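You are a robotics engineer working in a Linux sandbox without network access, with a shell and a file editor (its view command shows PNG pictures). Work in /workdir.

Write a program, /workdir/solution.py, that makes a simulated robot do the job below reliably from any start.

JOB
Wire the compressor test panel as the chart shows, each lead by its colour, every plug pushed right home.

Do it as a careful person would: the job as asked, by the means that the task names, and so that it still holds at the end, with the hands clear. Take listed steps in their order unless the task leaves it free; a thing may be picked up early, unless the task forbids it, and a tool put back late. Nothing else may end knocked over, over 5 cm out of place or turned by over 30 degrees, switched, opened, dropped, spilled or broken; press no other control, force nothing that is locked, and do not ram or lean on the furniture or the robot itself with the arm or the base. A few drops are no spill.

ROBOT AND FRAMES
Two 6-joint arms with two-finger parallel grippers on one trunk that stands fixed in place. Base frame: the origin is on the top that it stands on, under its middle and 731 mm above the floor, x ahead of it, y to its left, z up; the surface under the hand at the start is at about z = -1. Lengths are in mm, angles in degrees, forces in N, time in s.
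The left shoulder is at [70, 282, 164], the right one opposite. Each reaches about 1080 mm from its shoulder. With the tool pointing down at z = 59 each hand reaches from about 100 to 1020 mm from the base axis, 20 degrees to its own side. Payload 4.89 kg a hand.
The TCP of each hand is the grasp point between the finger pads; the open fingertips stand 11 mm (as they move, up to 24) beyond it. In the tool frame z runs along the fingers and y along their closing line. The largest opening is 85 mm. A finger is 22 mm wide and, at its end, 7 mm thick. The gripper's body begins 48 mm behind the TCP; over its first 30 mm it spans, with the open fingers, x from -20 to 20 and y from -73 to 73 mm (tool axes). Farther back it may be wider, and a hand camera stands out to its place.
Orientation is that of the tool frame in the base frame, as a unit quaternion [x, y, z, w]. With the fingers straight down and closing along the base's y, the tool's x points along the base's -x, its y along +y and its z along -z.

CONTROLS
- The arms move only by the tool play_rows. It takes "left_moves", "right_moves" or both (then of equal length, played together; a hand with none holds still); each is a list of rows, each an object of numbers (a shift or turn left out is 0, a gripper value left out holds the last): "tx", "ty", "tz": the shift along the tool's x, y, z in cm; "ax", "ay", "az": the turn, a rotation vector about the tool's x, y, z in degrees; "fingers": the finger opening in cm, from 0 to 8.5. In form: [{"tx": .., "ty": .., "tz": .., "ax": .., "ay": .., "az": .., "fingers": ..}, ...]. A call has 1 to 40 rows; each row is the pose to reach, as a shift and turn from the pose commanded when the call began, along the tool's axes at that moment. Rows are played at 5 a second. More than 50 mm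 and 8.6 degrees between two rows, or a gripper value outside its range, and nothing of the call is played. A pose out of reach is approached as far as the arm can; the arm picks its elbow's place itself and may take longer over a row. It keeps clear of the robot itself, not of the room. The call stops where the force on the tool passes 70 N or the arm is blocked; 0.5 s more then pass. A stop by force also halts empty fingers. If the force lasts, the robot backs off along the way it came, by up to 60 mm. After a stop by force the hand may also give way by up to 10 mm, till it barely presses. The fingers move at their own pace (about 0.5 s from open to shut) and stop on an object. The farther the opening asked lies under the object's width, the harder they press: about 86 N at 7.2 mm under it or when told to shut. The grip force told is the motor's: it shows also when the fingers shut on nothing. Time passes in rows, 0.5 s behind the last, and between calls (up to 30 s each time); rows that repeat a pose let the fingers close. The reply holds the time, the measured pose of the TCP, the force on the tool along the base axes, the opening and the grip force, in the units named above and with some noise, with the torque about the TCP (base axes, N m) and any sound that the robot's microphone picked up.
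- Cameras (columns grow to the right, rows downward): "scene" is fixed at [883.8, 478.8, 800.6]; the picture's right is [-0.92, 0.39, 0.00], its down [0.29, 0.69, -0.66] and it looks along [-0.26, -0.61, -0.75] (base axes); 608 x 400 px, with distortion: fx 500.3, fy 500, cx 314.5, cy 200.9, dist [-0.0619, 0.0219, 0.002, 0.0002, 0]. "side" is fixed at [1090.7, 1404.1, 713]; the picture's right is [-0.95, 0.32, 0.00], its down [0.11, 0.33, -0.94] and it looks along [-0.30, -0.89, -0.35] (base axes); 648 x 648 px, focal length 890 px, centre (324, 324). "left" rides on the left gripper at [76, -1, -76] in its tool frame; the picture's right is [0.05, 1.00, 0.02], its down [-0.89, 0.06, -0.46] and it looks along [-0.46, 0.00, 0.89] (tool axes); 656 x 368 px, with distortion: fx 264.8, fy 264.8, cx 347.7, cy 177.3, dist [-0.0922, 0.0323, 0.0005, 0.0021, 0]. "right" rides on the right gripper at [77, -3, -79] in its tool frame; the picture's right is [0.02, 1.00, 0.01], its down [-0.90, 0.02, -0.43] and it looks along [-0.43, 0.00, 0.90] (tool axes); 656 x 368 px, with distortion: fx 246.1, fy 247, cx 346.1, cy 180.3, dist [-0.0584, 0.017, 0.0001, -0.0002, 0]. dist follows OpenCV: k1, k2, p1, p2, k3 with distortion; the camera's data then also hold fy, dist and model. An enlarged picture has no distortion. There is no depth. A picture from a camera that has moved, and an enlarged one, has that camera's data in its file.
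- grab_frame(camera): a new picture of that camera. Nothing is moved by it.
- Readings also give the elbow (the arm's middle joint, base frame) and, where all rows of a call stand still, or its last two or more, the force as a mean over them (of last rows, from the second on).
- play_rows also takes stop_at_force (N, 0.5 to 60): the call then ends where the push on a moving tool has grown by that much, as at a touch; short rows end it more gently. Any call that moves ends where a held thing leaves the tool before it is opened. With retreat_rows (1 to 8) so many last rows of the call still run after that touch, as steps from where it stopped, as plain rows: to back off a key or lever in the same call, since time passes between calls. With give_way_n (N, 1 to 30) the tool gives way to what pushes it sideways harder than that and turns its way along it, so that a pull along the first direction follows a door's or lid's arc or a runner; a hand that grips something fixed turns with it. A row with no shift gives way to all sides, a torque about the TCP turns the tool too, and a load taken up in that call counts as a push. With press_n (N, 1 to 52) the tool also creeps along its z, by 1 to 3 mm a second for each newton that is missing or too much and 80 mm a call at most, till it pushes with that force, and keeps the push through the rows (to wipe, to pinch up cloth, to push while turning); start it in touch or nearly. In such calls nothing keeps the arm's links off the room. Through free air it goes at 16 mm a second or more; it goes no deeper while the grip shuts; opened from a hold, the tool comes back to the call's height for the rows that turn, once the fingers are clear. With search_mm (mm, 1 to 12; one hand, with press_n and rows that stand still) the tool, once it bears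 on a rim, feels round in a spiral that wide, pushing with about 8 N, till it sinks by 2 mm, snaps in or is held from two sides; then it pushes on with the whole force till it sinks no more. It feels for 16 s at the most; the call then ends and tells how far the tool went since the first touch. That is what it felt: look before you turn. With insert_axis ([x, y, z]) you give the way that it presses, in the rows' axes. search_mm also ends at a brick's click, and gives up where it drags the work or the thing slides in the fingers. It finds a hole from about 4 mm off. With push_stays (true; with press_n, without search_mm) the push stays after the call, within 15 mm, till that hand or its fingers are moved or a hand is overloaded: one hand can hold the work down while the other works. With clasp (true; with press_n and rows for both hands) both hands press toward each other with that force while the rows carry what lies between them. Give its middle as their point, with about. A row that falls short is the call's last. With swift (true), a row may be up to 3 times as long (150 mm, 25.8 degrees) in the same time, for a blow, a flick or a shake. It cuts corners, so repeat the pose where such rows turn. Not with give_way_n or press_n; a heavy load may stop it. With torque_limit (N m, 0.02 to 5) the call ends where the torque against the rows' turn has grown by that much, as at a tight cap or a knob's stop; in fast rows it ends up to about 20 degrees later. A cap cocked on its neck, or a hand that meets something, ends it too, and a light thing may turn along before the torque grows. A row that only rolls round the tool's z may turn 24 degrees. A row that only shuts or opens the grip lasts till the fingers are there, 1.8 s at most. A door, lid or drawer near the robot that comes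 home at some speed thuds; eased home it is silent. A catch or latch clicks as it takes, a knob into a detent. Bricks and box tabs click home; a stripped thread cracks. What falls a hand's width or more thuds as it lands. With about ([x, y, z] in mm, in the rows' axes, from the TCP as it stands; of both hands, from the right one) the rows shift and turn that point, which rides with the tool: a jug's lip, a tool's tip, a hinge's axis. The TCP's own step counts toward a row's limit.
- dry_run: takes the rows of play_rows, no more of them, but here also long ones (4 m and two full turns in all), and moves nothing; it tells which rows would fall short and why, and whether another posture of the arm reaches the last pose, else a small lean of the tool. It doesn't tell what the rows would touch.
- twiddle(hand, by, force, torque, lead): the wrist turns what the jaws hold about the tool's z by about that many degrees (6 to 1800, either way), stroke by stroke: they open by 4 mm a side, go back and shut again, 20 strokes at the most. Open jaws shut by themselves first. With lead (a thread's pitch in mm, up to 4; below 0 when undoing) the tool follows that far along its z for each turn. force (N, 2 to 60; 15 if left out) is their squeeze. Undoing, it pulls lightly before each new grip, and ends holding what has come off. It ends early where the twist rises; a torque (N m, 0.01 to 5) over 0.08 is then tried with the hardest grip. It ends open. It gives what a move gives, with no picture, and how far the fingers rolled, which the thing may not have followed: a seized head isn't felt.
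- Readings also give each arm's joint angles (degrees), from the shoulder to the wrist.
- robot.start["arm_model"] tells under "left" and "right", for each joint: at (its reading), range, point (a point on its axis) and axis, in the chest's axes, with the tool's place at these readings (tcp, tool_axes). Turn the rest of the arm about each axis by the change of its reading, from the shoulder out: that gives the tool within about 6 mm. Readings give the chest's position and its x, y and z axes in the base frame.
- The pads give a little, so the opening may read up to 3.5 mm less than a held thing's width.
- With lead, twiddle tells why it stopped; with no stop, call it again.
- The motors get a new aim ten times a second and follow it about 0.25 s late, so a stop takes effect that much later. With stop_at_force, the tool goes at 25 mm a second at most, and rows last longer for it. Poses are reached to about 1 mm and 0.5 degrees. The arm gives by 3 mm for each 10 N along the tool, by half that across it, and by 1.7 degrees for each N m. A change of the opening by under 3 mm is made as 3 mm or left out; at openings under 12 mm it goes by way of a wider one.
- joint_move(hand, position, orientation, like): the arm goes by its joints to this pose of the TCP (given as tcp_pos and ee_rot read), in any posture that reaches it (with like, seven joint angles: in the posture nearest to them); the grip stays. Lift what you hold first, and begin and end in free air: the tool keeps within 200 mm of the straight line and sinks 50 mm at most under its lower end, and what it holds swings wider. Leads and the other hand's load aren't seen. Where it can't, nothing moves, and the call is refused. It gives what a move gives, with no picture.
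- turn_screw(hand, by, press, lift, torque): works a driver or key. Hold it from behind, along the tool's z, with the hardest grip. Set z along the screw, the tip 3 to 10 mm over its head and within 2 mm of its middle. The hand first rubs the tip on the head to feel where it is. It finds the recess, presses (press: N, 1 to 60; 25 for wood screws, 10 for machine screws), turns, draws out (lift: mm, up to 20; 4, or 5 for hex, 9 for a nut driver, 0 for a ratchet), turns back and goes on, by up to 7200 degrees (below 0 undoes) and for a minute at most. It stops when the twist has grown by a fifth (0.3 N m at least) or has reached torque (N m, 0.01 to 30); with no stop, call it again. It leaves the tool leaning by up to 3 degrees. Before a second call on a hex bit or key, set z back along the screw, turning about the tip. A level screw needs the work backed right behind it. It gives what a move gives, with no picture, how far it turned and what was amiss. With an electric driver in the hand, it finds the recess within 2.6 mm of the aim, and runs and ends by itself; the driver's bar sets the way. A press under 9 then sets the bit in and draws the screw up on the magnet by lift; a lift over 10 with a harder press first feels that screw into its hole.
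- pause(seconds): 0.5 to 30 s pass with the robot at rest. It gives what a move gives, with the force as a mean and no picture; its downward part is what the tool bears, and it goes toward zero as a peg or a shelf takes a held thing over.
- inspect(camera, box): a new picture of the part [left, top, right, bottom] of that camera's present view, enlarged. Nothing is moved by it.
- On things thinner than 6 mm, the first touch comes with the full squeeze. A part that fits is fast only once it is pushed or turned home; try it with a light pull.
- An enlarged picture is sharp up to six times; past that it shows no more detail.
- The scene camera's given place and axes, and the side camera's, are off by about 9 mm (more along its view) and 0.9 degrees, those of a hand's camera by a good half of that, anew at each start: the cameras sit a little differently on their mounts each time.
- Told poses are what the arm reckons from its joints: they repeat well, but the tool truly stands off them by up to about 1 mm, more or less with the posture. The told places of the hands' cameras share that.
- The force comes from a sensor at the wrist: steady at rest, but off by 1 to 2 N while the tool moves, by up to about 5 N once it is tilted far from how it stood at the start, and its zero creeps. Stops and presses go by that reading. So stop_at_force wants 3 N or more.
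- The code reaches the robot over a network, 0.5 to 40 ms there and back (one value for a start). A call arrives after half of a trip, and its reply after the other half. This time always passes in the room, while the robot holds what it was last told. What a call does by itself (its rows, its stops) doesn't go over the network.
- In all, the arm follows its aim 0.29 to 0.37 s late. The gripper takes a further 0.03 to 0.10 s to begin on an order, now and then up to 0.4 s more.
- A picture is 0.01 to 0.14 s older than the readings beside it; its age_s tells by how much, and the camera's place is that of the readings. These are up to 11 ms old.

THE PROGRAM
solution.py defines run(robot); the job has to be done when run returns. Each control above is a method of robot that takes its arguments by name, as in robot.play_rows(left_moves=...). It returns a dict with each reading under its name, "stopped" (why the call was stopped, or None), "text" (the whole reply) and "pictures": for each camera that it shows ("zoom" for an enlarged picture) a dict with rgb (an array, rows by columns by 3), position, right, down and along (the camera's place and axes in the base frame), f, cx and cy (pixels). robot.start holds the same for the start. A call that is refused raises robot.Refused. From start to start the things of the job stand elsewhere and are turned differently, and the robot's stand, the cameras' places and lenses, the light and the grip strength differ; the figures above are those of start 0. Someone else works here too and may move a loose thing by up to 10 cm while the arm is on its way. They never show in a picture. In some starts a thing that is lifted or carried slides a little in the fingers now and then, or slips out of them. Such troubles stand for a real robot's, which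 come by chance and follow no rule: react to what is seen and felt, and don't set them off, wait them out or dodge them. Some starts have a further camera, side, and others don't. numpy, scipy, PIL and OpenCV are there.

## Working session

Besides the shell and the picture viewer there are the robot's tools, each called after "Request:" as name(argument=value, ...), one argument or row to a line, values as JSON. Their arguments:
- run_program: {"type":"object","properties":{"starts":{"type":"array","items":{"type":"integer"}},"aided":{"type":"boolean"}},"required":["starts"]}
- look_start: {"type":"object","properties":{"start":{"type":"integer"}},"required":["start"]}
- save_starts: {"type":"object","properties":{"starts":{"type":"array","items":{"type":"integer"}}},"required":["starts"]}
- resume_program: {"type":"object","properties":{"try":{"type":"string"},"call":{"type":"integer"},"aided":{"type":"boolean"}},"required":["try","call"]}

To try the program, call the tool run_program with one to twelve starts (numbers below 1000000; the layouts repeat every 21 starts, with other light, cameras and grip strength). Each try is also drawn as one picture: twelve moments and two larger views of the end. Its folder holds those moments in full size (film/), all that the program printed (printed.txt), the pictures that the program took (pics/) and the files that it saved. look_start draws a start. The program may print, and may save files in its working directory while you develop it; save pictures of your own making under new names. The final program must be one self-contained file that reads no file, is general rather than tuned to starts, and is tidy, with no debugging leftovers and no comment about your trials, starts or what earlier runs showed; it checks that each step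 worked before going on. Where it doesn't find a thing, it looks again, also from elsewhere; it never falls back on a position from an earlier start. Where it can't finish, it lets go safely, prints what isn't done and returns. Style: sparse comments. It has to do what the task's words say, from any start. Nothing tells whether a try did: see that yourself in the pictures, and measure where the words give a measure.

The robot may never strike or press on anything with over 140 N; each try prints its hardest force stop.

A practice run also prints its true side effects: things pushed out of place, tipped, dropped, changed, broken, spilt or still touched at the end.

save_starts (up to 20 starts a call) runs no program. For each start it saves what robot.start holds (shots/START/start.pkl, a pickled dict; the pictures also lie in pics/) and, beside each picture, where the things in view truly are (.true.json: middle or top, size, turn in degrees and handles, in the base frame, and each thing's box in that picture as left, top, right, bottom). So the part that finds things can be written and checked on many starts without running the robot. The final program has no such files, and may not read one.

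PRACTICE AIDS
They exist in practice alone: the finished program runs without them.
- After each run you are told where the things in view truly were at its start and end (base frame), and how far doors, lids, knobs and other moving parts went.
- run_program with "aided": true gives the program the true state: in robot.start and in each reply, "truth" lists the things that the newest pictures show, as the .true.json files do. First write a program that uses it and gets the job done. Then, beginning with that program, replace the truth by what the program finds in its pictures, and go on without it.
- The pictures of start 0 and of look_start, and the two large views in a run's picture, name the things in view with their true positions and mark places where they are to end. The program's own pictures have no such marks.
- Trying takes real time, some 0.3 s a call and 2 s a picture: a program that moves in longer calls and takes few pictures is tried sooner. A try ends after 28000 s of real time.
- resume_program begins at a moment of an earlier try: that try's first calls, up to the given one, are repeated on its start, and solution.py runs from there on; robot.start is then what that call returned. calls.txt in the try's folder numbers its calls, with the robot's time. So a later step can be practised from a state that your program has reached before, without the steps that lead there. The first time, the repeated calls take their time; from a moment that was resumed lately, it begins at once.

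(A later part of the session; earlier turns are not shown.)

```bash
cd /workdir && cat src/80_job.py
```

```text
# ------------------------------------------------------- order of the work

def covers(span, lead):
    return min(lead) < max(span) + 35 and max(lead) > min(span) - 35


def free_leads(spans, leads):
    """Leads that can be wired without their loop coming to lie on another loose one."""
    return [c for c in leads if not any(covers(spans[c], leads[other]) for other in leads if other != c)]


def leads_to_park(spans, leads):
    """The fewest leads from the left end that must go aside so that all can be wired in turn."""
    order = sorted(leads, key=lambda colour: -np.mean(leads[colour]))
    for count in range(3):
        rest = {colour: leads[colour] for colour in order[count:]}
        while free := free_leads(spans, rest):
            del rest[free[0]]
        if not rest:
            break
    return order[:count]


# ------------------------------------------------------------------ the job

Grasp = namedtuple("Grasp", "cost purpose hand pitch pose opening")
LOOKOUTS = (OVERHEAD, ((150, 200, 300), (110, 170, -35), -30), ((170, 90, 200), (60, 60, -35), -150))
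LANDING = (14, 6, 3.5, 2, 0.7, -0.6, -2, -4, -6)
HOME_GAP = 1.6
MOST_MOVES = 48


class Job:
    def __init__(self, rig, wiring):
        self.rig, self.wiring, self.scale = rig, wiring, rig.panel.scale
        self.home, self.half_in = set(), {}
        self.loose, self.views, self.mirages = [], [], []
        self.misses = Counter()
        self.pushes, self.planned_for = {}, rig.panel
        self.leftmost = 0

    def open_sockets(self, colour):
        return [k for k, wire in enumerate(self.wiring)
                if wire == colour and k not in self.home and k not in self.half_in]

    def across(self, plug):
        return self.rig.panel.local(plug.centre)[1]

    def work(self):
        for _ in range(MOST_MOVES):
            try:
                self.survey()
                if self.half_in:
                    self.push_again(*self.half_in.popitem())
                elif self.loose:
                    self.fetch(*self.next_move())
                else:
                    return
            except Failed as problem:
                log('FAILED', problem)  #D
                print("Trying again:", problem)
                let_go(self.rig)

    # looking

    def survey(self):
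        """Look from above, and from elsewhere while plugs are missing."""
        rig, self.views = self.rig, []
        for post in LOOKOUTS:
            usual = post is OVERHEAD
            take_posts(rig, post, np.clip(self.leftmost - 290, 0, 130) * usual)
            if any(holds(rig, hand) for hand in HANDS):
                raise Failed("a lead is still in the fingers")
            strips = [(hand, ys) for hand in HANDS for ys in ((-70, 270), (-270, 70), (190, 500))
                      if ys[0] < 0 or not usual or (hand == "left" and self.leftmost > 230)]
            regions = [rig.panel.at([(x, SIDE[hand] * y, -35) for x in (-45, 180 if usual else 280) for y in ys])
                       for hand, ys in strips]
            pictures = [rig.shoot(hand, region) for (hand, _), region in zip(strips, regions)]
            if usual:
                self.follow_panel(pictures)
            self.views += [View(p, region.mean(0), self.scale) for p, region in zip(pictures, regions)]
            dump('survey', views=pictures, home=set(self.home), mids=[r.mean(0) for r in regions])  #D
            all_seated = self.check_sockets(post is LOOKOUTS[-1])
            if self.count_plugs() and all_seated:
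                break
        self.leftmost = max(map(self.across, self.loose), default=0)

    def follow_panel(self, pictures):
        rig, doubt = self.rig, [15, 15, 0.05, 4, 0.0003]
        panel, agreeing = fit_frame(pictures, PANEL_LABELS, rig.panel, doubt, (12, 4))
        if agreeing < 10:
            wide = [rig.shoot(hand) for hand in HANDS]
            guess = locate_panel(wide, rig.panel, [self.scale]) or rig.panel
            panel, agreeing = fit_frame(pictures + wide, PANEL_LABELS, guess, doubt, (12, 4))
        log('panel', agreeing, panel.vector())  #D
        if agreeing < 5:
            raise Failed("the panel was lost from sight")
        rig.panel = panel
        if norm((panel.vector() - self.planned_for.vector()) * [1, 1, 1, 3, 0]) > 4:
            self.pushes, self.planned_for = {}, panel

    def check_sockets(self, last_look):
        """Note which plugs are home or half in; False while one that was pushed in doesn't show."""
        self.half_in, all_seen = {}, True
        for socket, colour in enumerate(self.wiring):
            plug, gap = seated_plug(self.views, self.rig.panel, socket)
            if socket in self.home and (plug.score < 0.45 or abs(gap) > 1 or plug.colour != colour) or socket not in self.home and plug.score > 0.25: log('  seat', TERMINALS[socket], plug.colour, plug.score, gap)  #D
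            if plug.score > 0.25 if socket in self.home else plug.score > 0.5 and plug.colour == colour:
                if gap < HOME_GAP + self.misses[socket]:
                    self.home.add(socket)
                else:
                    self.home.discard(socket)
                    self.half_in[socket] = gap
            elif last_look:
                self.home.discard(socket)
            elif socket in self.home:
                all_seen = False
        return all_seen

    def count_plugs(self):
        """Keep the best seen loose plugs of each colour; True if none is missing and the next one is sure."""
        found = find_plugs(self.views, self.rig.panel, self.seats())
        for plug in found:
            plug.score -= 0.15 * sum(p.colour == plug.colour and overlap(p, plug) for p in self.mirages)
        found = sorted((plug for plug in found if plug.score > 0.3), key=lambda plug: -plug.score)
        self.loose = [plug for colour in COLOURS
                      for plug in [p for p in found if p.colour == colour][:len(self.open_sockets(colour))]]
        log('loose', *['%s%s%.2f(%d,%d,%d,%d)' % ('' if p in self.loose else '~', p.colour[:3], p.score, *self.rig.panel.local(p.centre), wrap(np.degrees(np.arctan2(-p.way[1], -p.way[0])) - self.rig.panel.yaw)) for p in found if p in self.loose or p.score > 0.45])  #D
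        complete = len(self.loose) + len(self.seats()) == len(self.wiring)
        return complete and (not self.loose or self.next_move()[0].score > 0.48)

    def seats(self):
        return [seat(self.rig.panel, socket) for socket in (*self.home, *self.half_in)]

    def clutter(self, plug, close_views=None):
        others = [other for other in self.loose if other is not plug] + self.seats()
        heights = np.arange(2, 42, 3) if close_views else [2]
        return Clutter(close_views or self.views, heights, others, self.scale)

    # choosing

    def next_move(self):
        """The plug to take next, and either its socket or how far to the left it is to lie."""
        plugs = {colour: sorted((p for p in self.loose if p.colour == colour), key=self.across) for colour in COLOURS}
        leads = {colour: [self.across(p) for p in ends] for colour, ends in plugs.items() if ends}
        spans = {colour: SOCKET_Y[self.open_sockets(colour)] * self.scale for colour in leads}
        begun = [colour for colour in leads if len(spans[colour]) == 1 and self.misses[colour] < 5]
        if not begun:
            edge = BOARD_HALF * self.scale
            aside = [plug for colour in leads_to_park(spans, leads) for plug in plugs[colour][::-1]]
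            for rank, plug in enumerate(aside):
                if self.across(plug) < edge and self.misses[plug.colour] < 5:
                    return plug, None, edge + 45 * (len(aside) - rank) - 5

        def effort(colour):
            way = [*spans[colour], *leads[colour]]
            crossed = sum(covers(way, leads[other]) for other in leads if other != colour)
            return np.ptp(way) + 200 * crossed + 1000 * (colour not in free) + 2000 * (self.misses[colour] // 5)

        free = free_leads(spans, leads)
        colour = min(begun or leads, key=effort)
        ends, sockets = plugs[colour], self.open_sockets(colour)
        if np.mean(spans[colour]) > np.mean(leads[colour]):
            ends, sockets = ends[::-1], sockets[::-1]
        # The leading plug goes to the far socket, unless that would drag the other one along.
        drags = abs(SOCKET_Y[sockets[0]] * self.scale - self.across(ends[-1])) > 290
        swapped = self.misses[colour] % 5 > 2
        return ends[-1 if swapped else 0], sockets[-1 if drags or swapped else 0], None

    def push_plan(self, hand, socket, pitch):
        key = (hand, socket, pitch, tuple(k for k in (socket - 1, socket + 1) if k in self.home))
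        if key not in self.pushes:
            self.pushes[key] = plan_push(self.rig, *key)
        return self.pushes[key]

    def choose_grasp(self, plug, socket, cable, clutter, hands):
        """The best way to take the plug: to wire it, to lay it elsewhere, or to tug it free by its cable."""
        rig, best = self.rig, Grasp(np.inf, *[None] * 5)
        options = [("lay", 80 if socket is None else 450, plug, GIRTH, PITCHES)]
        options += [("tug", 520, piece, CORD + 3, (0, 16)) for piece in cable]
        if socket is not None:
            options.insert(0, ("wire", 75, plug, GIRTH, PITCHES))
        for purpose, effort, thing, girth, pitches in options:
            effort += 300 * self.misses[plug.colour, purpose]
            for pitch in pitches:
                if effort + 0.06 * pitch ** 2 + 15 < best.cost:
                    cost, pose, opening = plan_grasp(rig.panel, thing, pitch, clutter, girth)
                    for hand in hands if effort + cost < best.cost else ():
                        total = effort + cost + crowding(rig.room(hand, [pose, raised(pose, 50)]).min(), 3)
                        if purpose != "wire":
                            total += 0.2 * max(-SIDE[hand] * self.across(plug), 0)
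                        elif total + 10 < best.cost:
                            total += self.push_plan(hand, socket, pitch)[0] - 75
                        else:
                            continue
                        if total < best.cost:
                            best = Grasp(total, purpose, hand, pitch, pose, opening)
        log('  grasp', best.cost, *best[1:4], best.pose, best.opening)  #D
        if best.purpose is None:
            raise Failed(f"a {plug.colour} plug is out of reach")
        return best

    def free_spot(self, hand, held, near, clutter):
        """Tool pose that lays the held plug down in the open, close to near in the panel's frame."""
        rig, poses, costs = self.rig, [], []
        for x, y, yaw in itertools.product((85, 115, 145), near + np.arange(-150, 151, 15), (0, -25, 25)):
            if -190 * self.scale < y < 460 and abs(y - BOARD_HALF * self.scale) > 20:
                plug = Plug(None, lying_at(rig.panel, x, y), rig.panel.axes @ rot("z", yaw) @ -OUT)
                poses.append(grasp_pose(plug, held))
                costs.append(abs(y - near) + 0.5 * x + abs(yaw)
                             + sum(clutter.cost(poses[-1], opening) for opening in (0, 26)) / 2)
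        index, _ = rig.choose(hand, poses, np.array(costs))
        if index is None:
            raise Failed("no place to lay a plug down")
        return poses[index]

    # handling

    def fetch(self, plug, socket, place):
        rig = self.rig
        log('FETCH', plug.colour, rig.panel.local(plug.centre), socket is not None and TERMINALS[socket], place)  #D
        self.misses[plug.colour] += 1
        straight = [Plug(None, plug.at(-along), plug.way) for along in (35, 60)]
        grasp = self.choose_grasp(plug, socket, straight, self.clutter(plug), HANDS if place is None else HANDS[:1])
        hand = grasp.hand
        views = self.look_closer(plug, grasp)
        seen = close_plug(views, rig.panel, plug)
        if seen is None:
            self.mirages.append(plug)
            raise Failed(f"a {plug.colour} plug is not where it was seen")
        cable = trace_cable(views, seen, self.scale)[1:]
        for piece in cable:
            piece.centre = lying_at(rig.panel, *rig.panel.local(piece.centre)[:2])
        grasp = self.choose_grasp(seen, socket, cable, self.clutter(plug, views), [hand])
        self.misses[plug.colour, grasp.purpose] += 1
        held = self.grip(seen, grasp)
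        if grasp.purpose == "tug":
            self.tug(hand)
        elif grasp.purpose == "lay":
            near = 0.6 * self.across(seen) if place is None else place
            self.lay_down(hand, self.free_spot(hand, held, near, self.clutter(plug)))
        elif not self.wire(hand, held, socket, grasp.pitch):
            self.lay_down(hand, self.free_spot(hand, held, SOCKET_Y[socket] * self.scale, self.clutter(plug)))
        if grasp.purpose == "wire" or place is not None and grasp.purpose == "lay":
            self.misses[plug.colour] = self.misses[plug.colour, "tug"] = 0
        self.misses[plug.colour, "wire"] = self.misses[plug.colour, "lay"] = 0

    def approach(self, hand, way, then=(), fingers=None, **options):
        """Take one hand along a way while the other gives it room, also for the poses that follow."""
        rig, other = self.rig, OTHER[hand]
        wait = waiting_pose(rig, other, rig.aim[other], [*way, *then])
        rig.travel({hand: way, other: [wait]}, None if fingers is None else {hand: fingers}, **options)

    def look_closer(self, plug, grasp):
        rig, hand = self.rig, grasp.hand
        aside, above = hover_poses(rig, hand, plug, grasp.pose)
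        region = plug.at(-15) + 58 * np.array([OUT, -OUT, ACROSS, -ACROSS]) @ rot("z", grasp.pose[3]).T
        self.approach(hand, [aside], [above, grasp.pose], 0, rest=2)
        pictures = [rig.shoot(hand, region)]
        rig.move(hand, above, rest=1)
        pictures.append(rig.shoot(hand, region))
        dump('hover', views=pictures, plug=plug)  #D
        return [View(picture, plug.centre, self.scale) for picture in pictures]

    def grip(self, plug, grasp):
        """Shut the fingers on the plug or its cable; returns the plug in the tool's frame."""
        rig, (_, purpose, hand, _, pose, opening) = self.rig, grasp
        self.approach(hand, [raised(pose, 70), raised(pose, 45)], [pose], opening, carrying=hand)
        rig.settle(hand)
        stopped = rig.move(hand, pose, stride=5, stop_at_force=13)
        short = rig.measured(hand)[2] - pose[2]
        log('  landed', rig.measured(hand) - rig.unwound(hand, pose), rig.force(hand), rig.opening(hand))  #D
        if stopped and short > 5 or short > 12:
            dump('missed', views=[rig.shoot(c, plug.centre + 45 * np.r_[np.eye(3), -np.eye(3)]) for c in (hand, 'scene')])  #D
            raise Failed(f"something is in the way beside a {plug.colour} plug")
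        rig.move(hand, raised(pose, short + 0.3 if rig.force(hand)[2] > 3 else 0), fingers=0, rest=1)
        girth = (CORD if purpose == "tug" else GIRTH) * self.scale
        log('  shut', rig.opening(hand), girth, rig.force(hand))  #D
        if not (0.7 < rig.opening(hand) < 3 * girth if purpose == "tug" else abs(rig.opening(hand) - girth) < 1.3):
            dump('missed', views=[rig.shoot(c, plug.centre + 45 * np.r_[np.eye(3), -np.eye(3)]) for c in (hand, 'scene')])  #D
            raise Failed(f"the fingers did not get hold of a {plug.colour} plug")
        here = rig.measured(hand)
        centre, way = np.array([plug.centre - here[:3], plug.way]) @ tool_axes(here) * [1, 0, 1]
        return Plug(plug.colour, centre, unit(way))

    def lift_toward(self, hand, goal):
        """Waypoints that take a held plug up and clear of the panel."""
        rig, here = self.rig, self.rig.aim[hand]
        up = raised(here, max(rig.panel.origin[2] + 50 - here[2], 0))
        out = up + np.r_[rig.panel.axes @ OUT * max(60 - rig.panel.local(up[:3])[0], 0), 0, 0, 0]
        options = out + np.outer((0, 0.15, 0.3, 0.6), rig.unwound(hand, goal) - out)
        return [here + (up - here) * 0.4, options[np.argmax(rig.room(hand, options) > 3)]]

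    def tug(self, hand):
        rig = self.rig
        here = raised(rig.aim[hand], 5)
        along, outward = -tool_axes(here)[:, 0] * [1, 1, 0], rig.panel.axes @ OUT
        pull = 45 * unit(along + outward * np.clip((150 - rig.panel.local(here[:3])[0]) / 70, -1.5, 1.5))
        rig.move(hand, here, here + np.r_[pull, 0, 0, 0], stride=5, stop_at_force=10)
        let_go(rig)

    def lay_down(self, hand, pose):
        rig = self.rig
        self.approach(hand, self.lift_toward(hand, raised(pose, 60)) + [raised(pose, 60), raised(pose, 14)],
                      [pose], carrying=hand, rest=0)
        rig.move(hand, raised(pose, -4), stride=4, stop_at_force=5)
        log('  laid', rig.panel.local(pose[:3]), rig.measured(hand)[2] - pose[2], rig.opening(hand))  #D
        self.leftmost = max(self.leftmost, rig.panel.local(pose[:3])[1])
        let_go(rig)

    def hold_panel(self, hand, way, hold, fingers=None):
        """Take the hand along its way, while the other one comes down on the panel and presses."""
        rig, other = self.rig, OTHER[hand]
        down = holding_poses(rig.panel, [hold])[0]
        wait = waiting_pose(rig, other, raised(down, 90), way)
        landing = [shifted(down, -45 * UP)] + [raised(down, height) for height in LANDING]
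        rig.travel({hand: way, other: [wait] * (len(way) - 1) + landing}, fingers, rest=0, carrying=hand)
        log('  preload', rig.force(other), rig.force(hand), rig.opening(hand), hold)  #D
        if rig.force(other)[2] < 6:
            return False
        rig.play({other: [rig.aim[other]] * 4}, press_n=50, push_stays=True,
                 insert_axis=(-tool_axes(rig.aim[other])[2]).tolist())
        log('  pressed', rig.force(other), rig.measured(other) - rig.unwound(other, down))  #D
        return rig.force(other)[2] > 25

    def wire(self, hand, held, socket, pitch):
        """Carry the plug to its socket and push it in; False if it is still in the fingers."""
        rig = self.rig
        _, roll, hold = self.push_plan(hand, socket, pitch)
        ready = ready_pose(rig.panel, socket, held, roll)
        holding = self.hold_panel(hand, self.lift_toward(hand, ready) + [ready], hold)
        if rig.opening(hand) < 1.5:
            raise Failed(f"a {held.colour} plug slipped out of the fingers")
        here = rig.measured(hand)
        centre = here[:3] + tool_axes(here) @ held.centre
        picture = rig.shoot(hand, centre + 34 * np.array([OUT, -OUT]) @ tool_axes(here).T)
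        seen = held_plug(View(picture, centre, self.scale), here, held)
        panel = self.panel_near(hand, socket)
        dump('held', views=[picture], held=held, hand=hand)  #D
        log('  held', seen.score, seen.centre - held.centre, slope(seen.way) - slope(held.way), 'roll', roll)  #D
        if holding and panel and seen.score > 0.45 and self.can_push(hand, socket, seen, roll):
            for rise in (0, 2.5, -2.5):
                start = raised(socket_pose(panel, socket, seen, PIN * self.scale + 4, roll), rise)
                rig.move(hand, raised(socket_pose(panel, socket, seen, 17, roll), rise), start, stride=20)
                if norm(rig.force(hand)) < 6:
                    rig.settle(hand)
                if self.push(hand, socket, raised(socket_pose(panel, socket, seen, 0, roll), rise), 2.5):
                    self.release(hand)
                    return True
            rig.move(hand, socket_pose(panel, socket, seen, 17, roll), stride=10)
        rig.travel({hand: [ready], OTHER[hand]: [shifted(rig.aim[OTHER[hand]], -70 * UP)]}, rest=0)
        return False

    def can_push(self, hand, socket, held, roll):
        """Whether the plug sits in the fingers so that it can go home before they meet anything."""
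        rig = self.rig
        pose = socket_pose(rig.panel, socket, held, 0, roll)
        fingers = pose[:3] + finger_outline(GIRTH * self.scale) @ tool_axes(pose).T
        log('  can', panel_distance(fingers, rig.panel).min(), held.centre, rig.room(hand, pose)[0], rig.apart(hand, pose, rig.aim[OTHER[hand]])[0])  #D
        return (panel_distance(fingers, rig.panel).min() > 0.5 and held.centre[0] < 14
                and held.centre[2] < FINGERTIP and rig.room(hand, pose)[0] > 0
                and rig.apart(hand, pose, rig.aim[OTHER[hand]])[0] > -6)

    def panel_near(self, hand, socket):
        """The panel as the hand's camera sees it from close by, or None."""
        rig = self.rig
        picture = rig.shoot(hand, panel_corners(rig.panel, SOCKET_Y[socket] - 60, SOCKET_Y[socket] + 60))
        panel, agreeing = fit_frame([picture], PANEL_LABELS, rig.panel, [8, 8, 0.05, 1.5, 0.0003], (9,))
        log('  local', agreeing, panel.vector() - rig.panel.vector())  #D
        return panel if agreeing >= 2 else None

    def push(self, hand, socket, home, first):
        """Push ever harder toward the pose home; False if the pin bears on the face instead."""
        rig, asked, heard = self.rig, first, len(self.rig.sounds)
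        outward = rig.panel.axes @ OUT
        for next_force in (30, 42, 52, 58, 58, 58):
            stopped = rig.move(hand, home + np.r_[outward * asked, 0, 0, 0], stride=2.5)
            gap, force = (rig.measured(hand) - home)[:3] @ outward, rig.force(hand) @ outward
            log('  push', asked, (rig.measured(hand) - home)[:3] @ rig.panel.axes, rig.force(hand) @ rig.panel.axes, rig.force(OTHER[hand]) @ rig.panel.axes)  #D
            if any("snap" in sound for sound in rig.sounds[heard:]):
                self.home.add(socket)
                break
            if gap > PIN * self.scale - 2 and force > 18:
                return False
            if stopped or force > 54 or gap < -3:
                break
            asked -= np.clip(0.25 * (next_force - force), 0.5, 7)
        return True

    def release(self, hand):
        rig, other = self.rig, OTHER[hand]
        here = rig.measured(hand)
        rig.play({hand: [here] * 4}, {hand: np.array([0, 0, 1, 1]) * (GIRTH * self.scale + 5)})
        rig.travel({hand: [shifted(here, [-3, 0, -35]), shifted(here, [-8, 0, -80])],
                    other: [raised(rig.aim[other], 20), shifted(rig.aim[other], -80 * UP)]}, rest=0)

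    def push_again(self, socket, gap):
        """Take a plug that is only partly in its socket and push it home."""
        rig = self.rig
        log('AGAIN', TERMINALS[socket], gap)  #D
        self.misses[socket] += 0.3
        hand, pitch = min(itertools.product(HANDS, (0, 16)), key=lambda o: self.push_plan(o[0], socket, o[1])[0])
        _, roll, hold = self.push_plan(hand, socket, pitch)
        if hold is None:
            raise Failed(f"terminal {TERMINALS[socket]} is out of reach")
        held = in_hand(self.scale, pitch)
        pose = socket_pose(rig.panel, socket, held, gap, roll)
        way = [shifted(pose, -80 * UP), shifted(pose, -30 * UP)]
        if not self.hold_panel(hand, way, hold, {hand: GIRTH * self.scale + 6}):
            raise Failed("the panel could not be held")
        rig.settle(hand)
        if not rig.move(hand, pose, stride=5, stop_at_force=8):
            rig.move(hand, pose, fingers=0, rest=1)
            if rig.opening(hand) > 0.8 * GIRTH * self.scale:
                self.push(hand, socket, socket_pose(rig.panel, socket, held, 0, roll), gap - 4)
        self.release(hand)


def holds(rig, hand):
    return rig.opening(hand) > 0.7 and rig.state[hand + "_gripper_force"] > 10


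def let_go(rig):
    """Set down what a hand holds, and lift the hands off the work."""
    for hand in HANDS:
        if holds(rig, hand):
            here = rig.measured(hand)
            x, y, z = rig.panel.local(here[:3])
            if z > 5:
                lowest = lying_at(rig.panel, x, y)[2] + FINGERTIP - DEPTH
                rig.move(hand, raised(here, lowest - here[2]), stride=5, stop_at_force=6)
                here = rig.measured(hand)
            # A plug that its cable pulls aside wedges between fingers that are only just open.
            widths = rig.opening(hand) + np.array([34, 24, 14, 6])
            free = [panel_distance(here[:3] + finger_outline(width) @ tool_axes(here).T, rig.panel).min() > 2
                    for width in widths]
            rig.play({hand: [raised(here, height) for height in (0, 0, 1, 3, 5, 8, 12, 18, 26)]},
                     {hand: np.minimum(padded(widths[::-1], 9), widths[np.argmax(free) if any(free) else -1])})
    rig.play({hand: stepped(pose, [raised(pose, max(rig.panel.origin[2] + 70 - pose[2], 25))])
              for hand, pose in rig.aim.items()})


def withdraw(rig):
    """Leave both hands high over the work, as far from the chart as they can be."""
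    chosen = {}
    for hand in ("right", "left"):
        poses = np.array([(x, SIDE[hand] * y, rig.panel.origin[2] + z, 0, 0, 0) for x, y, z in
                          itertools.product(range(250, 551, 50), range(0, 401, 50), (220, 280, 340))])
        costs = 0.05 * norm(poses - rig.aim[hand]) - np.minimum(rig.room(hand, poses), 90)
        index, _ = rig.choose(hand, poses, costs, chosen.values(), -10, 40)
        chosen[hand] = rig.aim[hand] if index is None else poses[index]
    rig.travel({hand: [pose] for hand, pose in chosen.items()}, dict.fromkeys(HANDS, 60), rest=2)
    log('withdrawn', [rig.room(hand, rig.aim[hand]) for hand in HANDS])  #D


def run(robot):
    rig, job = Rig(robot), None
    try:
        job = Job(rig, get_bearings(rig))
        job.work()
    except (Failed, robot.Refused) as problem:
        print("Stopped:", problem)
    try:
        if job:
            let_go(rig)
            withdraw(rig)
    except (Failed, robot.Refused) as problem:
        print("The hands could not be drawn back:", problem)
    undone = [name for socket, name in enumerate(TERMINALS) if not job or socket not in job.home]
    print("Not wired: " + ", ".join(undone) if undone else "All plugs are home.")
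```

```bash
cd /workdir && cat dev/main_hoist.py dev/fake.py dev/lib.py dev/reach.py dev/ortho.py dev/show.py dev/edit.py lg.sh; ls runs/014_start0 | head -20; ls runs/*.png runs/014_start0/*.png 2>/dev/null
```

```text
def smooth(rig, hand, way, stride):
    rows = np.r_[[rig.aim[hand]] * 5, stepped(rig.aim[hand], rig.unwound(hand, way), stride)]
    rows = padded(rows, len(rows) + 5)
    w = np.array([0.7, 1, 1, 1, 1, 0.7]); w /= w.sum()
    rig.play({hand: np.stack([np.convolve(c, w, 'valid') for c in rows.T], 1)})


def run(robot):
    rig = Rig(robot)
    job = Job(rig, get_bearings(rig))
    def snap(tag, keep=False):
        P = rig.panel
        box = P.at([(x, ys + y, -45) for x in (0, 250) for y in (-110, 110)])
        pics = [rig.shoot('scene' if ys < 0 else 'side', box)]
        if keep: dump('hang', views=pics)
        t = pics[0].truth; t = t['things'] if isinstance(t, dict) else t
        low = max((q for q in t if q['name'].startswith(colour + ' bullet')), key=lambda q: norm(q['centre'] - rig.aim[hand][:3]), default=None)
        mid = [(P.local(np.array(q['centre'])) - ys * ACROSS).astype(int)[:2] for q in t if q['name'].startswith(colour + ' test')]
        if low: log(tag, (P.local(np.array(low['centre'])) - ys * ACROSS).astype(int), *([int((low.get('yaw', 0) - P.yaw) % 180 - 90), 'mid', *mid] if keep else []))
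    for colour, hand, ys, yh in (('red', 'right', -330, -280), ('yellow', 'left', 330, 280)):
        job.survey()
        ends = [p for p in job.loose if p.colour == colour]
        plug, grasp = min(((p, job.choose_grasp(p, None, [], job.clutter(p), [hand])) for p in ends), key=lambda o: o[1].cost)
        mate = rig.panel.local([p for p in ends if p is not plug][0].centre)
        views = job.look_closer(plug, grasp)
        seen = close_plug(views, rig.panel, plug)
        grasp = job.choose_grasp(seen, None, [], job.clutter(plug, views), [hand])
        held = job.grip(seen, grasp)
        P = rig.panel
        def over(x, y, h):
            return grasp_pose(Plug(None, lying_at(P, x, y) + UP * h, -P.axes @ OUT), held)
        way = [over(max(mate[0] - 20, 40), mate[1], 290), over(max(mate[0] - 20, 40), mate[1], 370), over(30, ys, 370)]
        job.approach(hand, [raised(rig.aim[hand], 40)], way + [over(80, yh, 0)], carrying=hand, rest=0)
        rig.move(hand, way[0], stride=35)
        smooth(rig, hand, way[1:2], 12)
        smooth(rig, hand, way[2:], 35); snap('over'); robot.pause(seconds=1.05); snap('later')
        for path, stride in (([(30, 330), (110, 270), (110, 160)], 20), ([(30, 330), (150, 250), (130, 160)], 20), ([(30, 310), (130, 280), (130, 160)], 20), ([(30, 330), (70, 290), (70, 160)], 20), ([(0, 345), (170, 210), (150, 130)], 30)):
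            smooth(rig, hand, [over(x, ys, h) for x, h in path] + [over(80, yh, 20)], stride); snap('low', True)
            rig.move(hand, over(60, ys, 290), stride=40)
            smooth(rig, hand, [over(60, ys, 350), over(30, ys, 370)], 12); snap('up')
        if colour == 'red':
            smooth(rig, hand, [over(x, ys, h) for x, h in path] + [over(80, yh, 20)], 20)
            rig.move(hand, over(80, yh, -4), stride=4, stop_at_force=5)
            let_go(rig)
    smooth(rig, hand, [over(x, ys, h) for x, h in path] + [over(80, yh, 20)], 20)
    rig.move(hand, over(80, yh, -4), stride=4, stop_at_force=5)
    let_go(rig)
from lib import *
L=pickle.load(open('/workdir/tmp/layouts.pkl','rb'))
class Fake:
    class Refused(Exception): pass
    def __init__(s,i):
        s.start=pickle.load(open(f'/workdir/shots/{i}/start.pkl','rb')); s.st=dict(s.start); s.t=0
    def play_rows(s,**k):
        st=dict(s.st)
        for h in HANDS:
            if h+'_moves' in k:
                r=k[h+'_moves'][-1]; R=Rotation.from_quat(st[h+'_ee_rot']).as_matrix(); n=len(k[h+'_moves'])
                st[h+'_tcp_pos']=st[h+'_tcp_pos']+R@[r['tx'],r['ty'],r['tz']]*10
                st[h+'_ee_rot']=Rotation.from_matrix(R@turn([r['ax'],r['ay'],r['az']])).as_quat()
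        s.t+=n*.2+.7; s.st=st; return st
L2=pickle.load(open('/workdir/tmp/layouts2.pkl','rb'))
def rig_for(i):
    r=Rig(Fake(i)); r.panel,r.chart=Frame.of(L2[i][0]),Frame.of(L2[i][1]); return r
import glob,pickle,json,sys,time,os
sys.path.insert(0,'/workdir/dev')
from mont import mont
for _f in sorted(glob.glob('/workdir/src/[1-9]*.py')): exec(compile(open(_f).read(),_f,'exec'))
np.set_printoptions(suppress=True,linewidth=200,precision=2)
_RIG=[None]; VERBOSE=[False]
def log(*a):
    if VERBOSE[0]: print(*a)
def dump(*a,**k): pass
def unpk(d):
    if isinstance(d,list): return [unpk(x) for x in d]
    if not (isinstance(d,dict) and 'PIC' in d): return d
    p=Picture.__new__(Picture); p.__dict__.update(d); p.rgb=cv2.imdecode(d['rgb'],1).astype(np.float32); p.usable=cv2.imdecode(d['usable'],0); return p
def load(f):
    return {k:unpk(v) for k,v in pickle.load(open(f,'rb')).items()}
def load_png(f,cam='side'):
    d=json.load(open(f[:-4]+'.json')); d['rgb']=cv2.imread(f)[...,::-1]; return Picture(d,cam,np.zeros(6))
def bgr(p): return np.clip(getattr(p,'rgb',p),0,255).astype(np.uint8)[...,::-1].copy()
from fake import *
ims=[];lab=[]
for k in [int(a) for a in sys.argv[1].split(',')]:
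    r=rig_for(k); P=r.panel; step=2.4; W,H=520,220
    g=grid(P.at([80,0,-45]),P.axes@ACROSS*step,P.axes@OUT*step,W,H)
    im,seen=r.first['scene'].sample(g); im=bgr(im*seen[...,None])
    pts=np.array(list(itertools.product(range(-40,241,40),range(-520,601,40))))
    held=in_hand(P.scale,8)
    for h,c,o in (('left',(255,255,0),-3),('right',(0,0,255),3)):
        poses=np.array([grasp_pose(Plug(None,P.at([x,y,-40]),-P.axes@OUT),held) for x,y in pts])
        ok=r.room(h,poses)>3
        for (x,y),a in zip(pts,ok):
            if a: cv2.circle(im,(int(W/2+y/step)+o,int(H/2+(x-80)/step)),2,c,-1)
    ims.append(im); lab.append(str(k))
mont(ims,3,'/workdir/tmp/m.png',1,lab)
from lib import *
def ortho(d,step=0.8,z=None):
    P=Frame.of(d['panel']); z=-29*P.scale if z is None else z
    W,H=int(780/step),int(290/step)
    g=grid(P.at([105,100,z]),P.axes@ACROSS*step,P.axes@OUT*step,W,H)
    out=np.zeros((H,W,3),np.float32); best=np.full((H,W),1e9)
    for v in d['views']:
        im,seen=v.sample(g); c=np.where(seen,norm(g-v.pose()[0]),1e9)
        m=c<best; out[m]=im[m]; best[m]=c[m]
    return out
if __name__=='__main__':
    fs=sorted(glob.glob(f'/workdir/runs/{sys.argv[1]}/d*survey.pkl'))
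    if len(sys.argv)>3: fs=[fs[int(i)] for i in sys.argv[3].split(',')]
    step=float(sys.argv[2]) if len(sys.argv)>2 else 1.0
    ds=[load(f) for f in fs]
    mont([bgr(ortho(d,step)) for d in ds],max(1,int(2.5*step)),'/workdir/tmp/m.png',1,[os.path.basename(f)[:4]+' t=%.0f'%d['time'] for f,d in zip(fs,ds)])
from lib import *
# show.py run cols scale name:idx ...
run,cols,scale=sys.argv[1],int(sys.argv[2]),float(sys.argv[3])
ims=[];lab=[]
for a in sys.argv[4:]:
    n,_,i=a.partition(':')
    for f in sorted(glob.glob(f'/workdir/runs/{run}/d*{n}*.pkl')):
        d=load(f)
        for k,v in enumerate(d['views']):
            if i=='' or str(k) in i.split(','):
                im=bgr(v); im=cv2.resize(im,(656,int(im.shape[0]*656/im.shape[1])),interpolation=cv2.INTER_AREA)[:400]
                ims.append(im); lab.append(os.path.basename(f)[:-4]+' '+v.camera)
print(len(ims), v.size)
mont(ims,cols,'/workdir/tmp/m.png',scale,lab)
def sub(f,a,b):
    f='/workdir/src/'+f; s=open(f).read(); assert s.count(a)==1,(f,a,s.count(a)); open(f,'w').write(s.replace(a,b))
def between(f,a,b,new):
    f='/workdir/src/'+f; s=open(f).read(); i=s.index(a); j=s.index(b,i) if b else len(s); open(f,'w').write(s[:i]+new+s[j:])
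#!/bin/bash
grep -v ':: stops so far: [0-9]*, the hardest at [0-9]* N$' $1/log.txt | sed -e 's/stops so far: [0-9]*, the hardest at [0-9]* N//' -e 's/ hand): the force on the tool changed by as much.*/) touch/' -e 's/(the readings are.*//' -e 's/np.float64//g' -e 's/array//g' -e 's/  */ /g' | cut -d' ' -f1,3- | cut -c1-${2:-170}
calls.txt
d001_setup.pkl
d002_survey.pkl
d003_hover.pkl
d004_survey.pkl
d005_hover.pkl
d006_survey.pkl
d007_hover.pkl
d008_survey.pkl
d009_hover.pkl
d010_survey.pkl
d011_hover.pkl
d012_held.pkl
d013_survey.pkl
d014_hover.pkl
d015_held.pkl
d016_survey.pkl
d017_hover.pkl
d018_held.pkl
d019_survey.pkl
runs/014_start0/film.png
```

View /workdir/runs/014_start0/film.png

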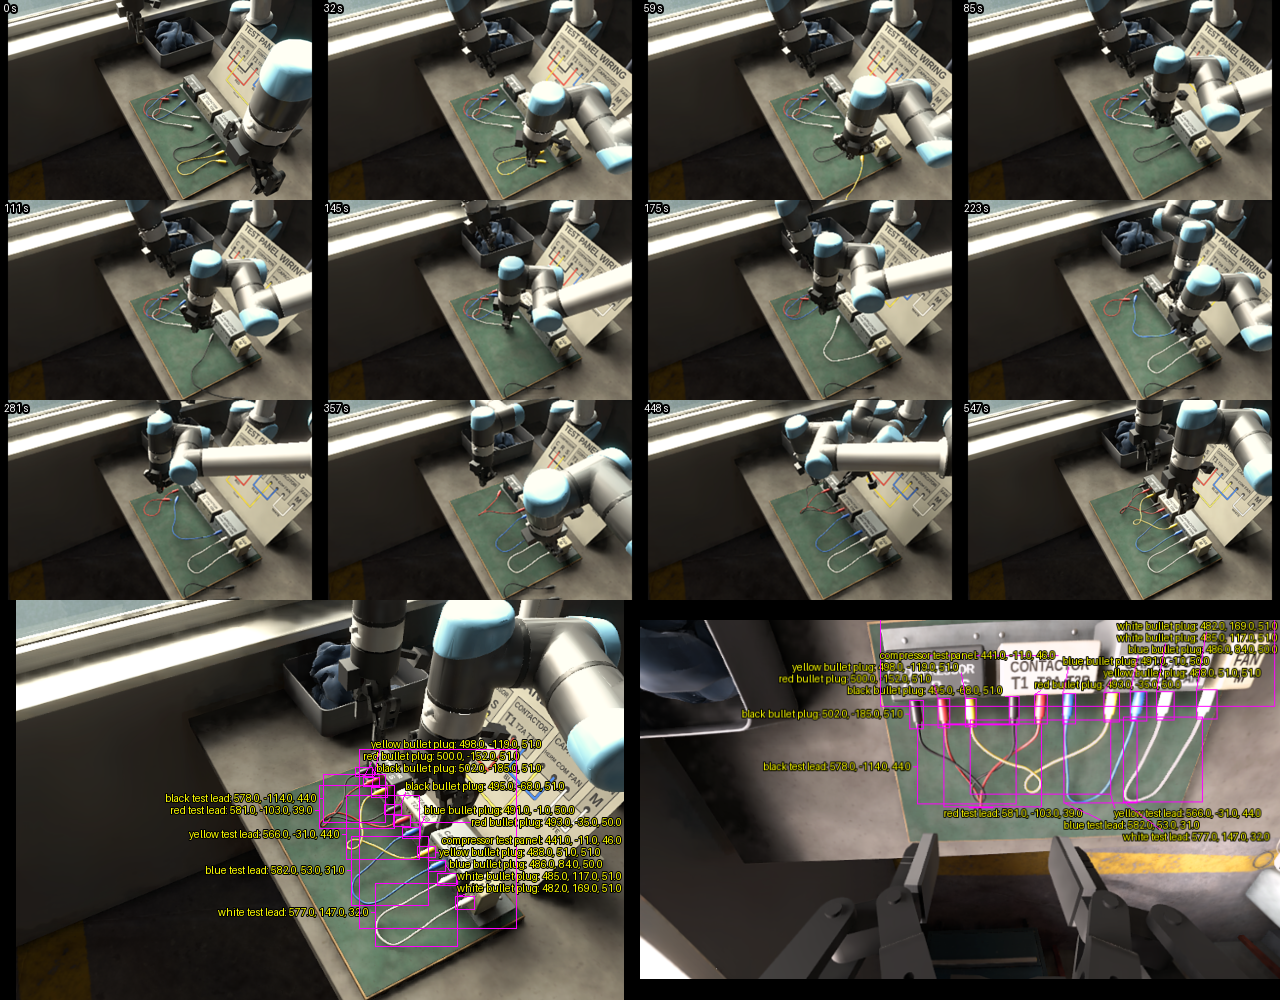

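```bash
cd /workdir && ./lg.sh runs/014_start0 150 | head -150; cd dev && python ortho.py 014_start0 1.2
```

```text
0.0 rough [492.17 -3.41 48. 3. 1.17] [174.15 -35.39 264.73 -0.14 1.01]
15.6 cal True [480.45 -9.99 51.48 3.02 1.18] [190.74 -28.02 264.07 0.46 1. ] ['black', 'red', 'yellow', 'black', 'red', 'blue', 'yellow', 'blue', 'whi
24.0 panel 32 [480.33 -10.05 51.48 3.02 1.18]
24.0 loose whi0.94(33,-25,-33,-36) yel0.91(54,183,-33,-35) whi0.90(84,-1,-33,-40) yel0.89(38,151,-33,-5) blu0.88(41,-116,-34,19) blu0.87(54,-167,-31,-
24.0 FETCH yellow [ 54.15 183.05 -33.92] False 415.4
24.0 grasp 105.13 lay left 8 [529.46 172.58 37.8 -32.57 4.59 7.19] 19.84
33.0 close [('yellow', 0.92, 0), ('yellow', 0.93, 0), ('yellow', 0.54, 6), ('yellow', 0.93, 0), ('yellow', 0.92, 0)]
33.0 grasp 148.11 lay left 0 [527.09 174.26 36.53 -32.51 0.41 0.65] 18.44
37.9 landed [-0.79 0.44 0.27 -0.12 0.03 0.06] [ 0.1 -0.4 1.4] 18.9
39.2 shut 12.0 11.84 [ 0.1 -0.5 1.5]
44.0 :: stopped in row 5 (left) touch
44.0 laid [ 86.27 415.4 -26.18] -0.39 12.0
50.3 panel 33 [480.43 -10.04 51.47 3.01 1.18]
50.3 loose yel0.89(78,415,-45,-40) whi0.87(33,-24,-34,-36) blu0.87(41,-116,-34,19) blu0.87(54,-167,-32,-22) whi0.86(84,-1,-34,-40) red0.83(37,-189,-34
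50.3 FETCH yellow [ 42.13 168.03 -33.2 ] False 370.4
50.3 grasp 104.29 lay left 8 [517.25 164.06 38.56 48.64 -6.04 5.31] 23.72
60.2 close [('yellow', 0.98, 1), ('yellow', 0.97, 1), ('yellow', 0.98, 1), ('yellow', 0.98, 0)]
60.2 grasp 103.84 lay left 8 [516.85 163.78 37.54 48.61 -6.04 5.33] 23.72
64.7 landed [ 0.75 -0.08 0.56 0.05 -0.07 -0.16] [ 0.6 -0.9 0.5] 24.0
66.0 shut 12.0 11.84 [ 0.5 -0.4 1.4]
71.0 :: stopped in row 5 (left) touch
71.0 laid [ 90.89 355.4 -24.26] -0.3 11.7
77.1 panel 34 [480.42 -10.09 51.5 3.01 1.18]
77.1 loose whi0.92(33,-24,-34,-35) yel0.90(82,355,-45,-7) blu0.88(41,-116,-34,19) yel0.87(87,409,-45,-20) whi0.86(84,-1,-33,-40) blu0.86(54,-167,-31,-
77.1 FETCH black [ 35.27 118.51 -33.95] False 325.4
77.1 grasp 88.09 lay left 0 [512.37 110.38 36.45 5.29 -0.22 2.32] 19.84
86.3 close [('black', 0.86, 0), ('black', 0.83, 0), ('black', 0.87, 0), ('black', 0.87, 0)]
86.3 grasp 90.74 lay left 0 [511.4 110.12 36.64 6.53 -0.04 0.38] 19.84
90.8 landed [-0.2 -0.32 0.06 0.24 0.14 -0.03] [ 0.8 -0.3 1.2] 20.1
92.1 shut 12.0 11.84 [ 0.4 -0.4 1.9]
96.9 :: stopped in row 5 (left) touch
96.9 laid [ 86.95 310.4 -26.27] -0.44 12.0
102.9 panel 33 [480.45 -10.09 51.52 3.02 1.18]
102.9 loose yel0.91(87,409,-45,-21) whi0.91(33,-25,-34,-35) blu0.90(41,-116,-34,19) yel0.89(82,355,-45,-7) blu0.88(55,-167,-31,-22) whi0.87(83,-1,-34,
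102.9 FETCH black [ 32.49 84.23 -33.98] False 280.4
102.9 grasp 105.03 lay left 8 [513.6 78.8 37.67 30.92 -4.93 8.23] 23.72
112.5 close [('black', 0.82, 0), ('black', 0.62, 3), ('black', 0.82, 0), ('black', 0.81, 0)]
112.5 grasp 105.03 lay left 8 [513.39 78.78 37.43 31.73 -4.98 8.06] 23.72
117.2 landed [ 0.01 0.12 -0.63 -0.29 0.32 0.05] [ 0.7 -0.6 0.8] 24.0
118.5 shut 12.0 11.84 [ 0.3 -1.2 1.8]
123.1 :: stopped in row 5 (left) touch
123.1 laid [ 90.42 265.4 -25.25] -0.67 12.0
129.1 panel 33 [480.54 -9.99 51.5 3.02 1.18]
129.1 loose whi0.91(33,-25,-34,-35) yel0.90(87,409,-46,-21) blu0.88(41,-116,-34,18) yel0.87(82,355,-45,-7) blu0.86(55,-168,-32,-22) red0.85(37,-189,-3
129.1 FETCH white [ 83.95 -1.62 -34.28] M None
129.1 grasp 102.61 wire left 0 [565.95 -8.8 36.22 -47.21 0.04 0.03] 23.72
139.6 close [('white', 0.87, 0), ('white', 0.87, 0), ('white', 0.86, 0), ('white', 0.86, 0)]
139.6 grasp 92.37 wire left 0 [566.06 -9.44 36.59 -37.59 1.14 1.48] 19.84
144.2 landed [ 0.24 -0.26 -0.39 0.25 -0.12 0.11] [ 0.3 -1. 0.8] 20.1
145.5 shut 12.0 11.84 [ 0.4 -1. 0.4]
145.5 way 1 28 [73.52 41.87 20.02]
151.8 preload [-1.1 -0.3 8.7] [ 0.4 -0.8 0.1] 12.0 [ 78 10 -10 60]
153.3 pressed [-8.5 -6.6 49.2] [ 1.59 0.7 -1.75 -0.23 0.14 -0.72]
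153.3 local 3 [ 0.03 -0.41 -0. 0.06 -0. ]
153.3 held 0.73 [-0.36 -0. -1.14] 2.85 roll -10
153.3 can 4.18 [ 2.19 -0. 17.38] 98.67 37.9
156.5 push 2.5 [5.12 0.17 0.72] [ 9.7 -0.31 -0.3 ] [-9.26 -6.62 51.5 ]
157.8 push -2.58 [1.51 0.06 0.82] [13.86 -1.13 -0.7 ] [-9.15 -6.33 51.4 ]
159.1 :: heard: snap
159.1 push -9.58 [-0.67 0.47 1.02] [30.25 -1.7 -4.2 ] [-9.34 -6.12 51.6 ]
165.2 panel 34 [480.41 -9.86 51.5 3.03 1.18]
165.2 loose whi0.90(30,-12,-33,44) yel0.88(87,409,-45,-21) yel0.86(81,354,-44,-7) blu0.86(41,-116,-34,18) red0.84(36,-189,-34,0) blu0.84(55,-167,-32,-
165.2 FETCH white [ 30.55 -12.24 -33.68] FAN None
165.2 grasp 117.82 wire left 8 [516.16 -18.11 38.18 27.18 -3.32 6.47] 27.84
176.0 close [('white', 0.94, 0), ('white', 0.94, 0), ('white', 0.94, 0), ('white', 0.94, 0)]
176.0 grasp 118.98 wire left 8 [516.02 -18.59 38.88 27.3 -3.44 6.67] 27.84
180.5 landed [-0.62 -0.21 0.22 -0.17 0.22 0.34] [ 0.3 -1.2 0.4] 27.9
182.0 shut 11.7 11.84 [ 0.4 -0.7 3.2]
182.0 way 2 27 [85.06 69.23 32.91]
188.2 preload [-1.2 -0.3 8.8] [ 0.3 -0.6 0.5] 11.7 [ 50 20 -10 30]
189.7 pressed [-9.4 -7. 49.4] [ 0. -0.51 -2.39 0.29 0.5 -0.08]
189.7 local 4 [-0.01 -0.43 0. 0. 0. ]
189.7 held 0.83 [ 0.44 0. -0.51] 0.29 roll -10
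189.7 can 4.36 [ 2.34 -0. 21.41] 98.86 36.99
192.8 push 2.5 [5.82 0.3 1.08] [ 9.07 -0.88 1.2 ] [-9.87 -6.69 52. ]
194.1 push -2.73 [3.43 0.53 1.18] [18.55 -1.48 1.1 ] [-10.05 -6.38 51.8 ]
195.4 :: heard: snap
195.4 push -8.6 [-0.99 0.36 1.48] [23.26 0.57 -1.9 ] [-10.15 -6.27 52. ]
200.8 panel 33 [480.51 -9.82 51.52 3.01 1.18]
200.8 loose yel0.88(87,408,-45,-21) yel0.88(82,354,-45,-7) red0.86(37,-189,-34,0) blu0.86(55,-167,-32,-21) blu0.82(41,-116,-34,18) red0.75(99,-165,-31
200.8 FETCH blue [ 41.71 -116.53 -34.01] COM None
200.8 grasp 98.7 wire left 0 [ 530.53 -123.89 36.52 21.02 0.04 -0.11] 18.43
210.8 close [('blue', 0.94, 2), ('blue', 0.94, 2), ('blue', 0.45, 9), ('blue', 0.93, 2), ('blue', 0.95, 2), ('blue', 0.44, 9)]
210.8 grasp 91.04 wire left 0 [ 529.43 -123.95 38.5 20.49 0.17 -0.45] 19.83
215.3 landed [ 0.37 0.25 -0.3 0.13 0.18 -0.19] [0.5 0.1 1. ] 20.1
216.7 shut 12.0 11.84 [ 0. -0.3 1.1]
216.7 way 2 27 [72.9 32.37 23.69]
222.8 preload [-1.6 -1. 9.1] [ 1.1 -0.5 0.7] 12.0 [ 6 10 -10 60]
223.7 :: stopped in row 2 (right hand): the force on the tool passed its limit at 70 N 
223.7 pressed [0.4 0.9 0.6] [-1.38 -1.17 -1.37 -0.27 -0.58 0.45]
223.7 local 4 [-0.47 -0.52 0. -0.12 0. ]
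223.7 held 0.7 [0.23 0. 0.56] -0.78 roll -10
228.8 :: stopped in row 5 (left) touch
228.8 laid [ 87.65 92.37 -15.62] 2.3 12.0
235.7 panel 33 [480.44 -9.87 51.53 3.03 1.18]
235.7 loose blu0.88(55,-146,-34,43) yel0.87(82,355,-45,-7) red0.87(36,-190,-34,0) red0.86(94,-161,-33,-26) yel0.86(87,409,-45,-21) blu0.83(82,92,-33,-
235.7 FETCH blue [ 82.12 92.29 -33.76] COM None
235.7 grasp 99.52 wire left 0 [559.92 85.68 36.72 -22.15 0.4 0.99] 19.83
244.8 close [('blue', 0.95, 0), ('blue', 0.94, 0), ('blue', 0.45, 9), ('blue', 0.96, 0), ('blue', 0.95, 0), ('blue', 0.45, 9)]
244.8 grasp 97.07 wire left 0 [559.27 85.38 37.03 -22.22 -0.23 -0.57] 19.83
249.5 landed [ 0.23 0.02 -0.33 0.07 0.12 0.01] [-0.2 -0.9 0.6] 20.1
250.8 shut 12.0 11.84 [ 0.1 -0.7 0.9]
256.1 preload [-2.1 -0.7 11.8] [ 0.9 -0.3 0.1] 12.0 [ 6 10 -10 60]
257.7 pressed [-9.4 -6.8 48.5] [-0.51 -0.51 -1.67 -0.23 0.2 -0.15]
257.7 local 4 [-0.32 -0.28 0. -0.17 0. ]
257.7 held 0.69 [-0.22 0. -0.19] -0.35 roll -10
257.7 can 2.69 [ 2.06 -0. 18.48] 109.26 38.1
260.8 push 2.5 [6.1 0.07 0.57] [10.18 -0.74 0. ] [-12.53 -5.95 51.4 ]
261.9 push -2.46 [ 3.9 -0.02 0.97] [19.73 -0.04 -2. ] [-12.41 -5.55 51.3 ]
263.2 :: heard: snap
263.2 push -8.02 [-0.8 0.23 0.87] [22.53 -1.89 -1.8 ] [-12.63 -5.84 51.4 ]
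269.2 panel 34 [480.45 -9.53 51.4 3.02 1.18]
269.2 loose red0.89(36,-190,-34,0) red0.87(94,-162,-34,-26) yel0.87(82,355,-45,-7) blu0.86(55,-144,-34,45) yel0.84(87,409,-45,-20) bla0.64(78,268,-45,
269.2 FETCH blue [ 55.73 -144.75 -34.7 ] T2B None
269.2 grasp 98.1 wire left 8 [ 547.6 -146.79 36.89 48.35 -6.81 6.06] 19.83
282.0 close [('blue', 0.96, 0), ('blue', 0.95, 0), ('blue', 0.95, 0), ('blue', 0.95, 0)]
282.0 grasp 113.58 wire left 0 [ 544.96 -149.54 36.16 48.68 0.21 -0.19] 19.83
286.7 landed [ 0.14 0.04 0.84 -0.01 -0.01 0.03] [-0.3 0. 2. ] 20.1
288.2 shut 12.0 11.84 [0. 0.1 3.9]
288.2 way 3 30 [59.19 30.24 21.07]
295.0 preload [-1.5 -0.6 11.9] [ 0.4 -0.4 0.9] 12.0 [-50 10 -10 60]
296.5 pressed [-8.4 -3.5 49.4] [-1.11 -0.88 -1.44 -0.07 0.25 0.02]
296.5 local 3 [-0.19 -0.28 0. -0.09 0. ]
296.5 held 0.67 [-0.19 -0. -0.81] 0.24 roll -20
296.5 can 2.11 [ 2.11 -0. 18.93] 106.05 36.04
299.6 push 2.5 [5.97 0.25 0.32] [11.98 1.17 -1.9 ] [-8.57 -3.05 49.5 ]
300.7 push -2.01 [4.17 0.44 0.62] [20.51 -0.28 -3.8 ] [-8.45 -2.66 49.9 ]
302.1 push -7.38 [1.87 0.46 0.92] [30.48 -1.11 -4.5 ] [-8.66 -2.85 49.6 ]
303.4 :: heard: snap
303.4 push -12.76 [-0.93 0.51 0.62] [38.83 -2.35 -6.9 ] [-8.76 -2.84 49.9 ]
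309.1 panel 35 [480.41 -9.42 51.39 3.03 1.18]
309.1 loose yel0.92(87,409,-46,-21) red0.88(36,-190,-34,0) yel0.86(82,354,-44,-7) red0.85(93,-162,-34,-28) bla0.64(87,306,-45,-20) bla0.62(78,268,-44,
309.1 FETCH red [ 93.7 -162.46 -34.24] T2A None
309.1 grasp 131.72 wire left 0 [ 583.93 -167.33 36.22 -25.41 -0.9 -1.9 ] 19.83
320.2 close [('red', 0.92, 1), ('red', 0.91, 1), ('red', 0.92, 1), ('red', 0.92, 1)]
320.2 grasp 196.84 wire left 0 [ 584.12 -167.16 37.25 -5.73 -0.03 -0.26] 27.84
325.6 landed [ 0.08 0.16 0.25 -0.23 0.01 0.03] [ 0.1 -0.5 1.3] 27.9
327.0 shut 12.0 11.84 [ 0.2 -1.8 2.8]
332.3 preload [-2.2 -0.5 12.3] [ 0.8 -0.7 0.3] 12.0 [-94 10 -10 60]
333.8 pressed [-10.9 -4.8 49.3] [ 1.55 0.1 -1.53 -0.14 0.02 0.15]
333.8 local 4 [ 0. -0.45 0. -0.29 0. ]
333.8 held 0.79 [0.98 0. 0.62] 1.9 roll -10
333.8 can 5.34 [ 3.15 0. 20.37] 106.44 38.6
337.0 push 2.5 [6.01 0.21 0.06] [13.53 0.18 -3. ] [-10.64 -4.34 49.2 ]
338.1 push -1.62 [4.31 0.3 0.46] [19.81 -0.35 -4.1 ] [-10.74 -4.24 49.1 ]
339.4 push -7.17 [1.81 0.34 0.56] [27.15 -1.74 -5.5 ] [-10.63 -4.14 49.5 ]
340.7 :: heard: snap
340.7 push -13.38 [-1.07 0.79 0.66] [39.26 -1.88 -9.1 ] [-11.82 -3.78 49.5 ]
347.1 panel 33 [479.62 -9.04 51.4 3.29 1.18]
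347.1 loose yel0.88(84,353,-44,-7) yel0.88(90,407,-45,-21) red0.85(29,-172,-34,42) bla0.61(80,267,-44,-17) bla0.57(89,305,-45,-21)
```

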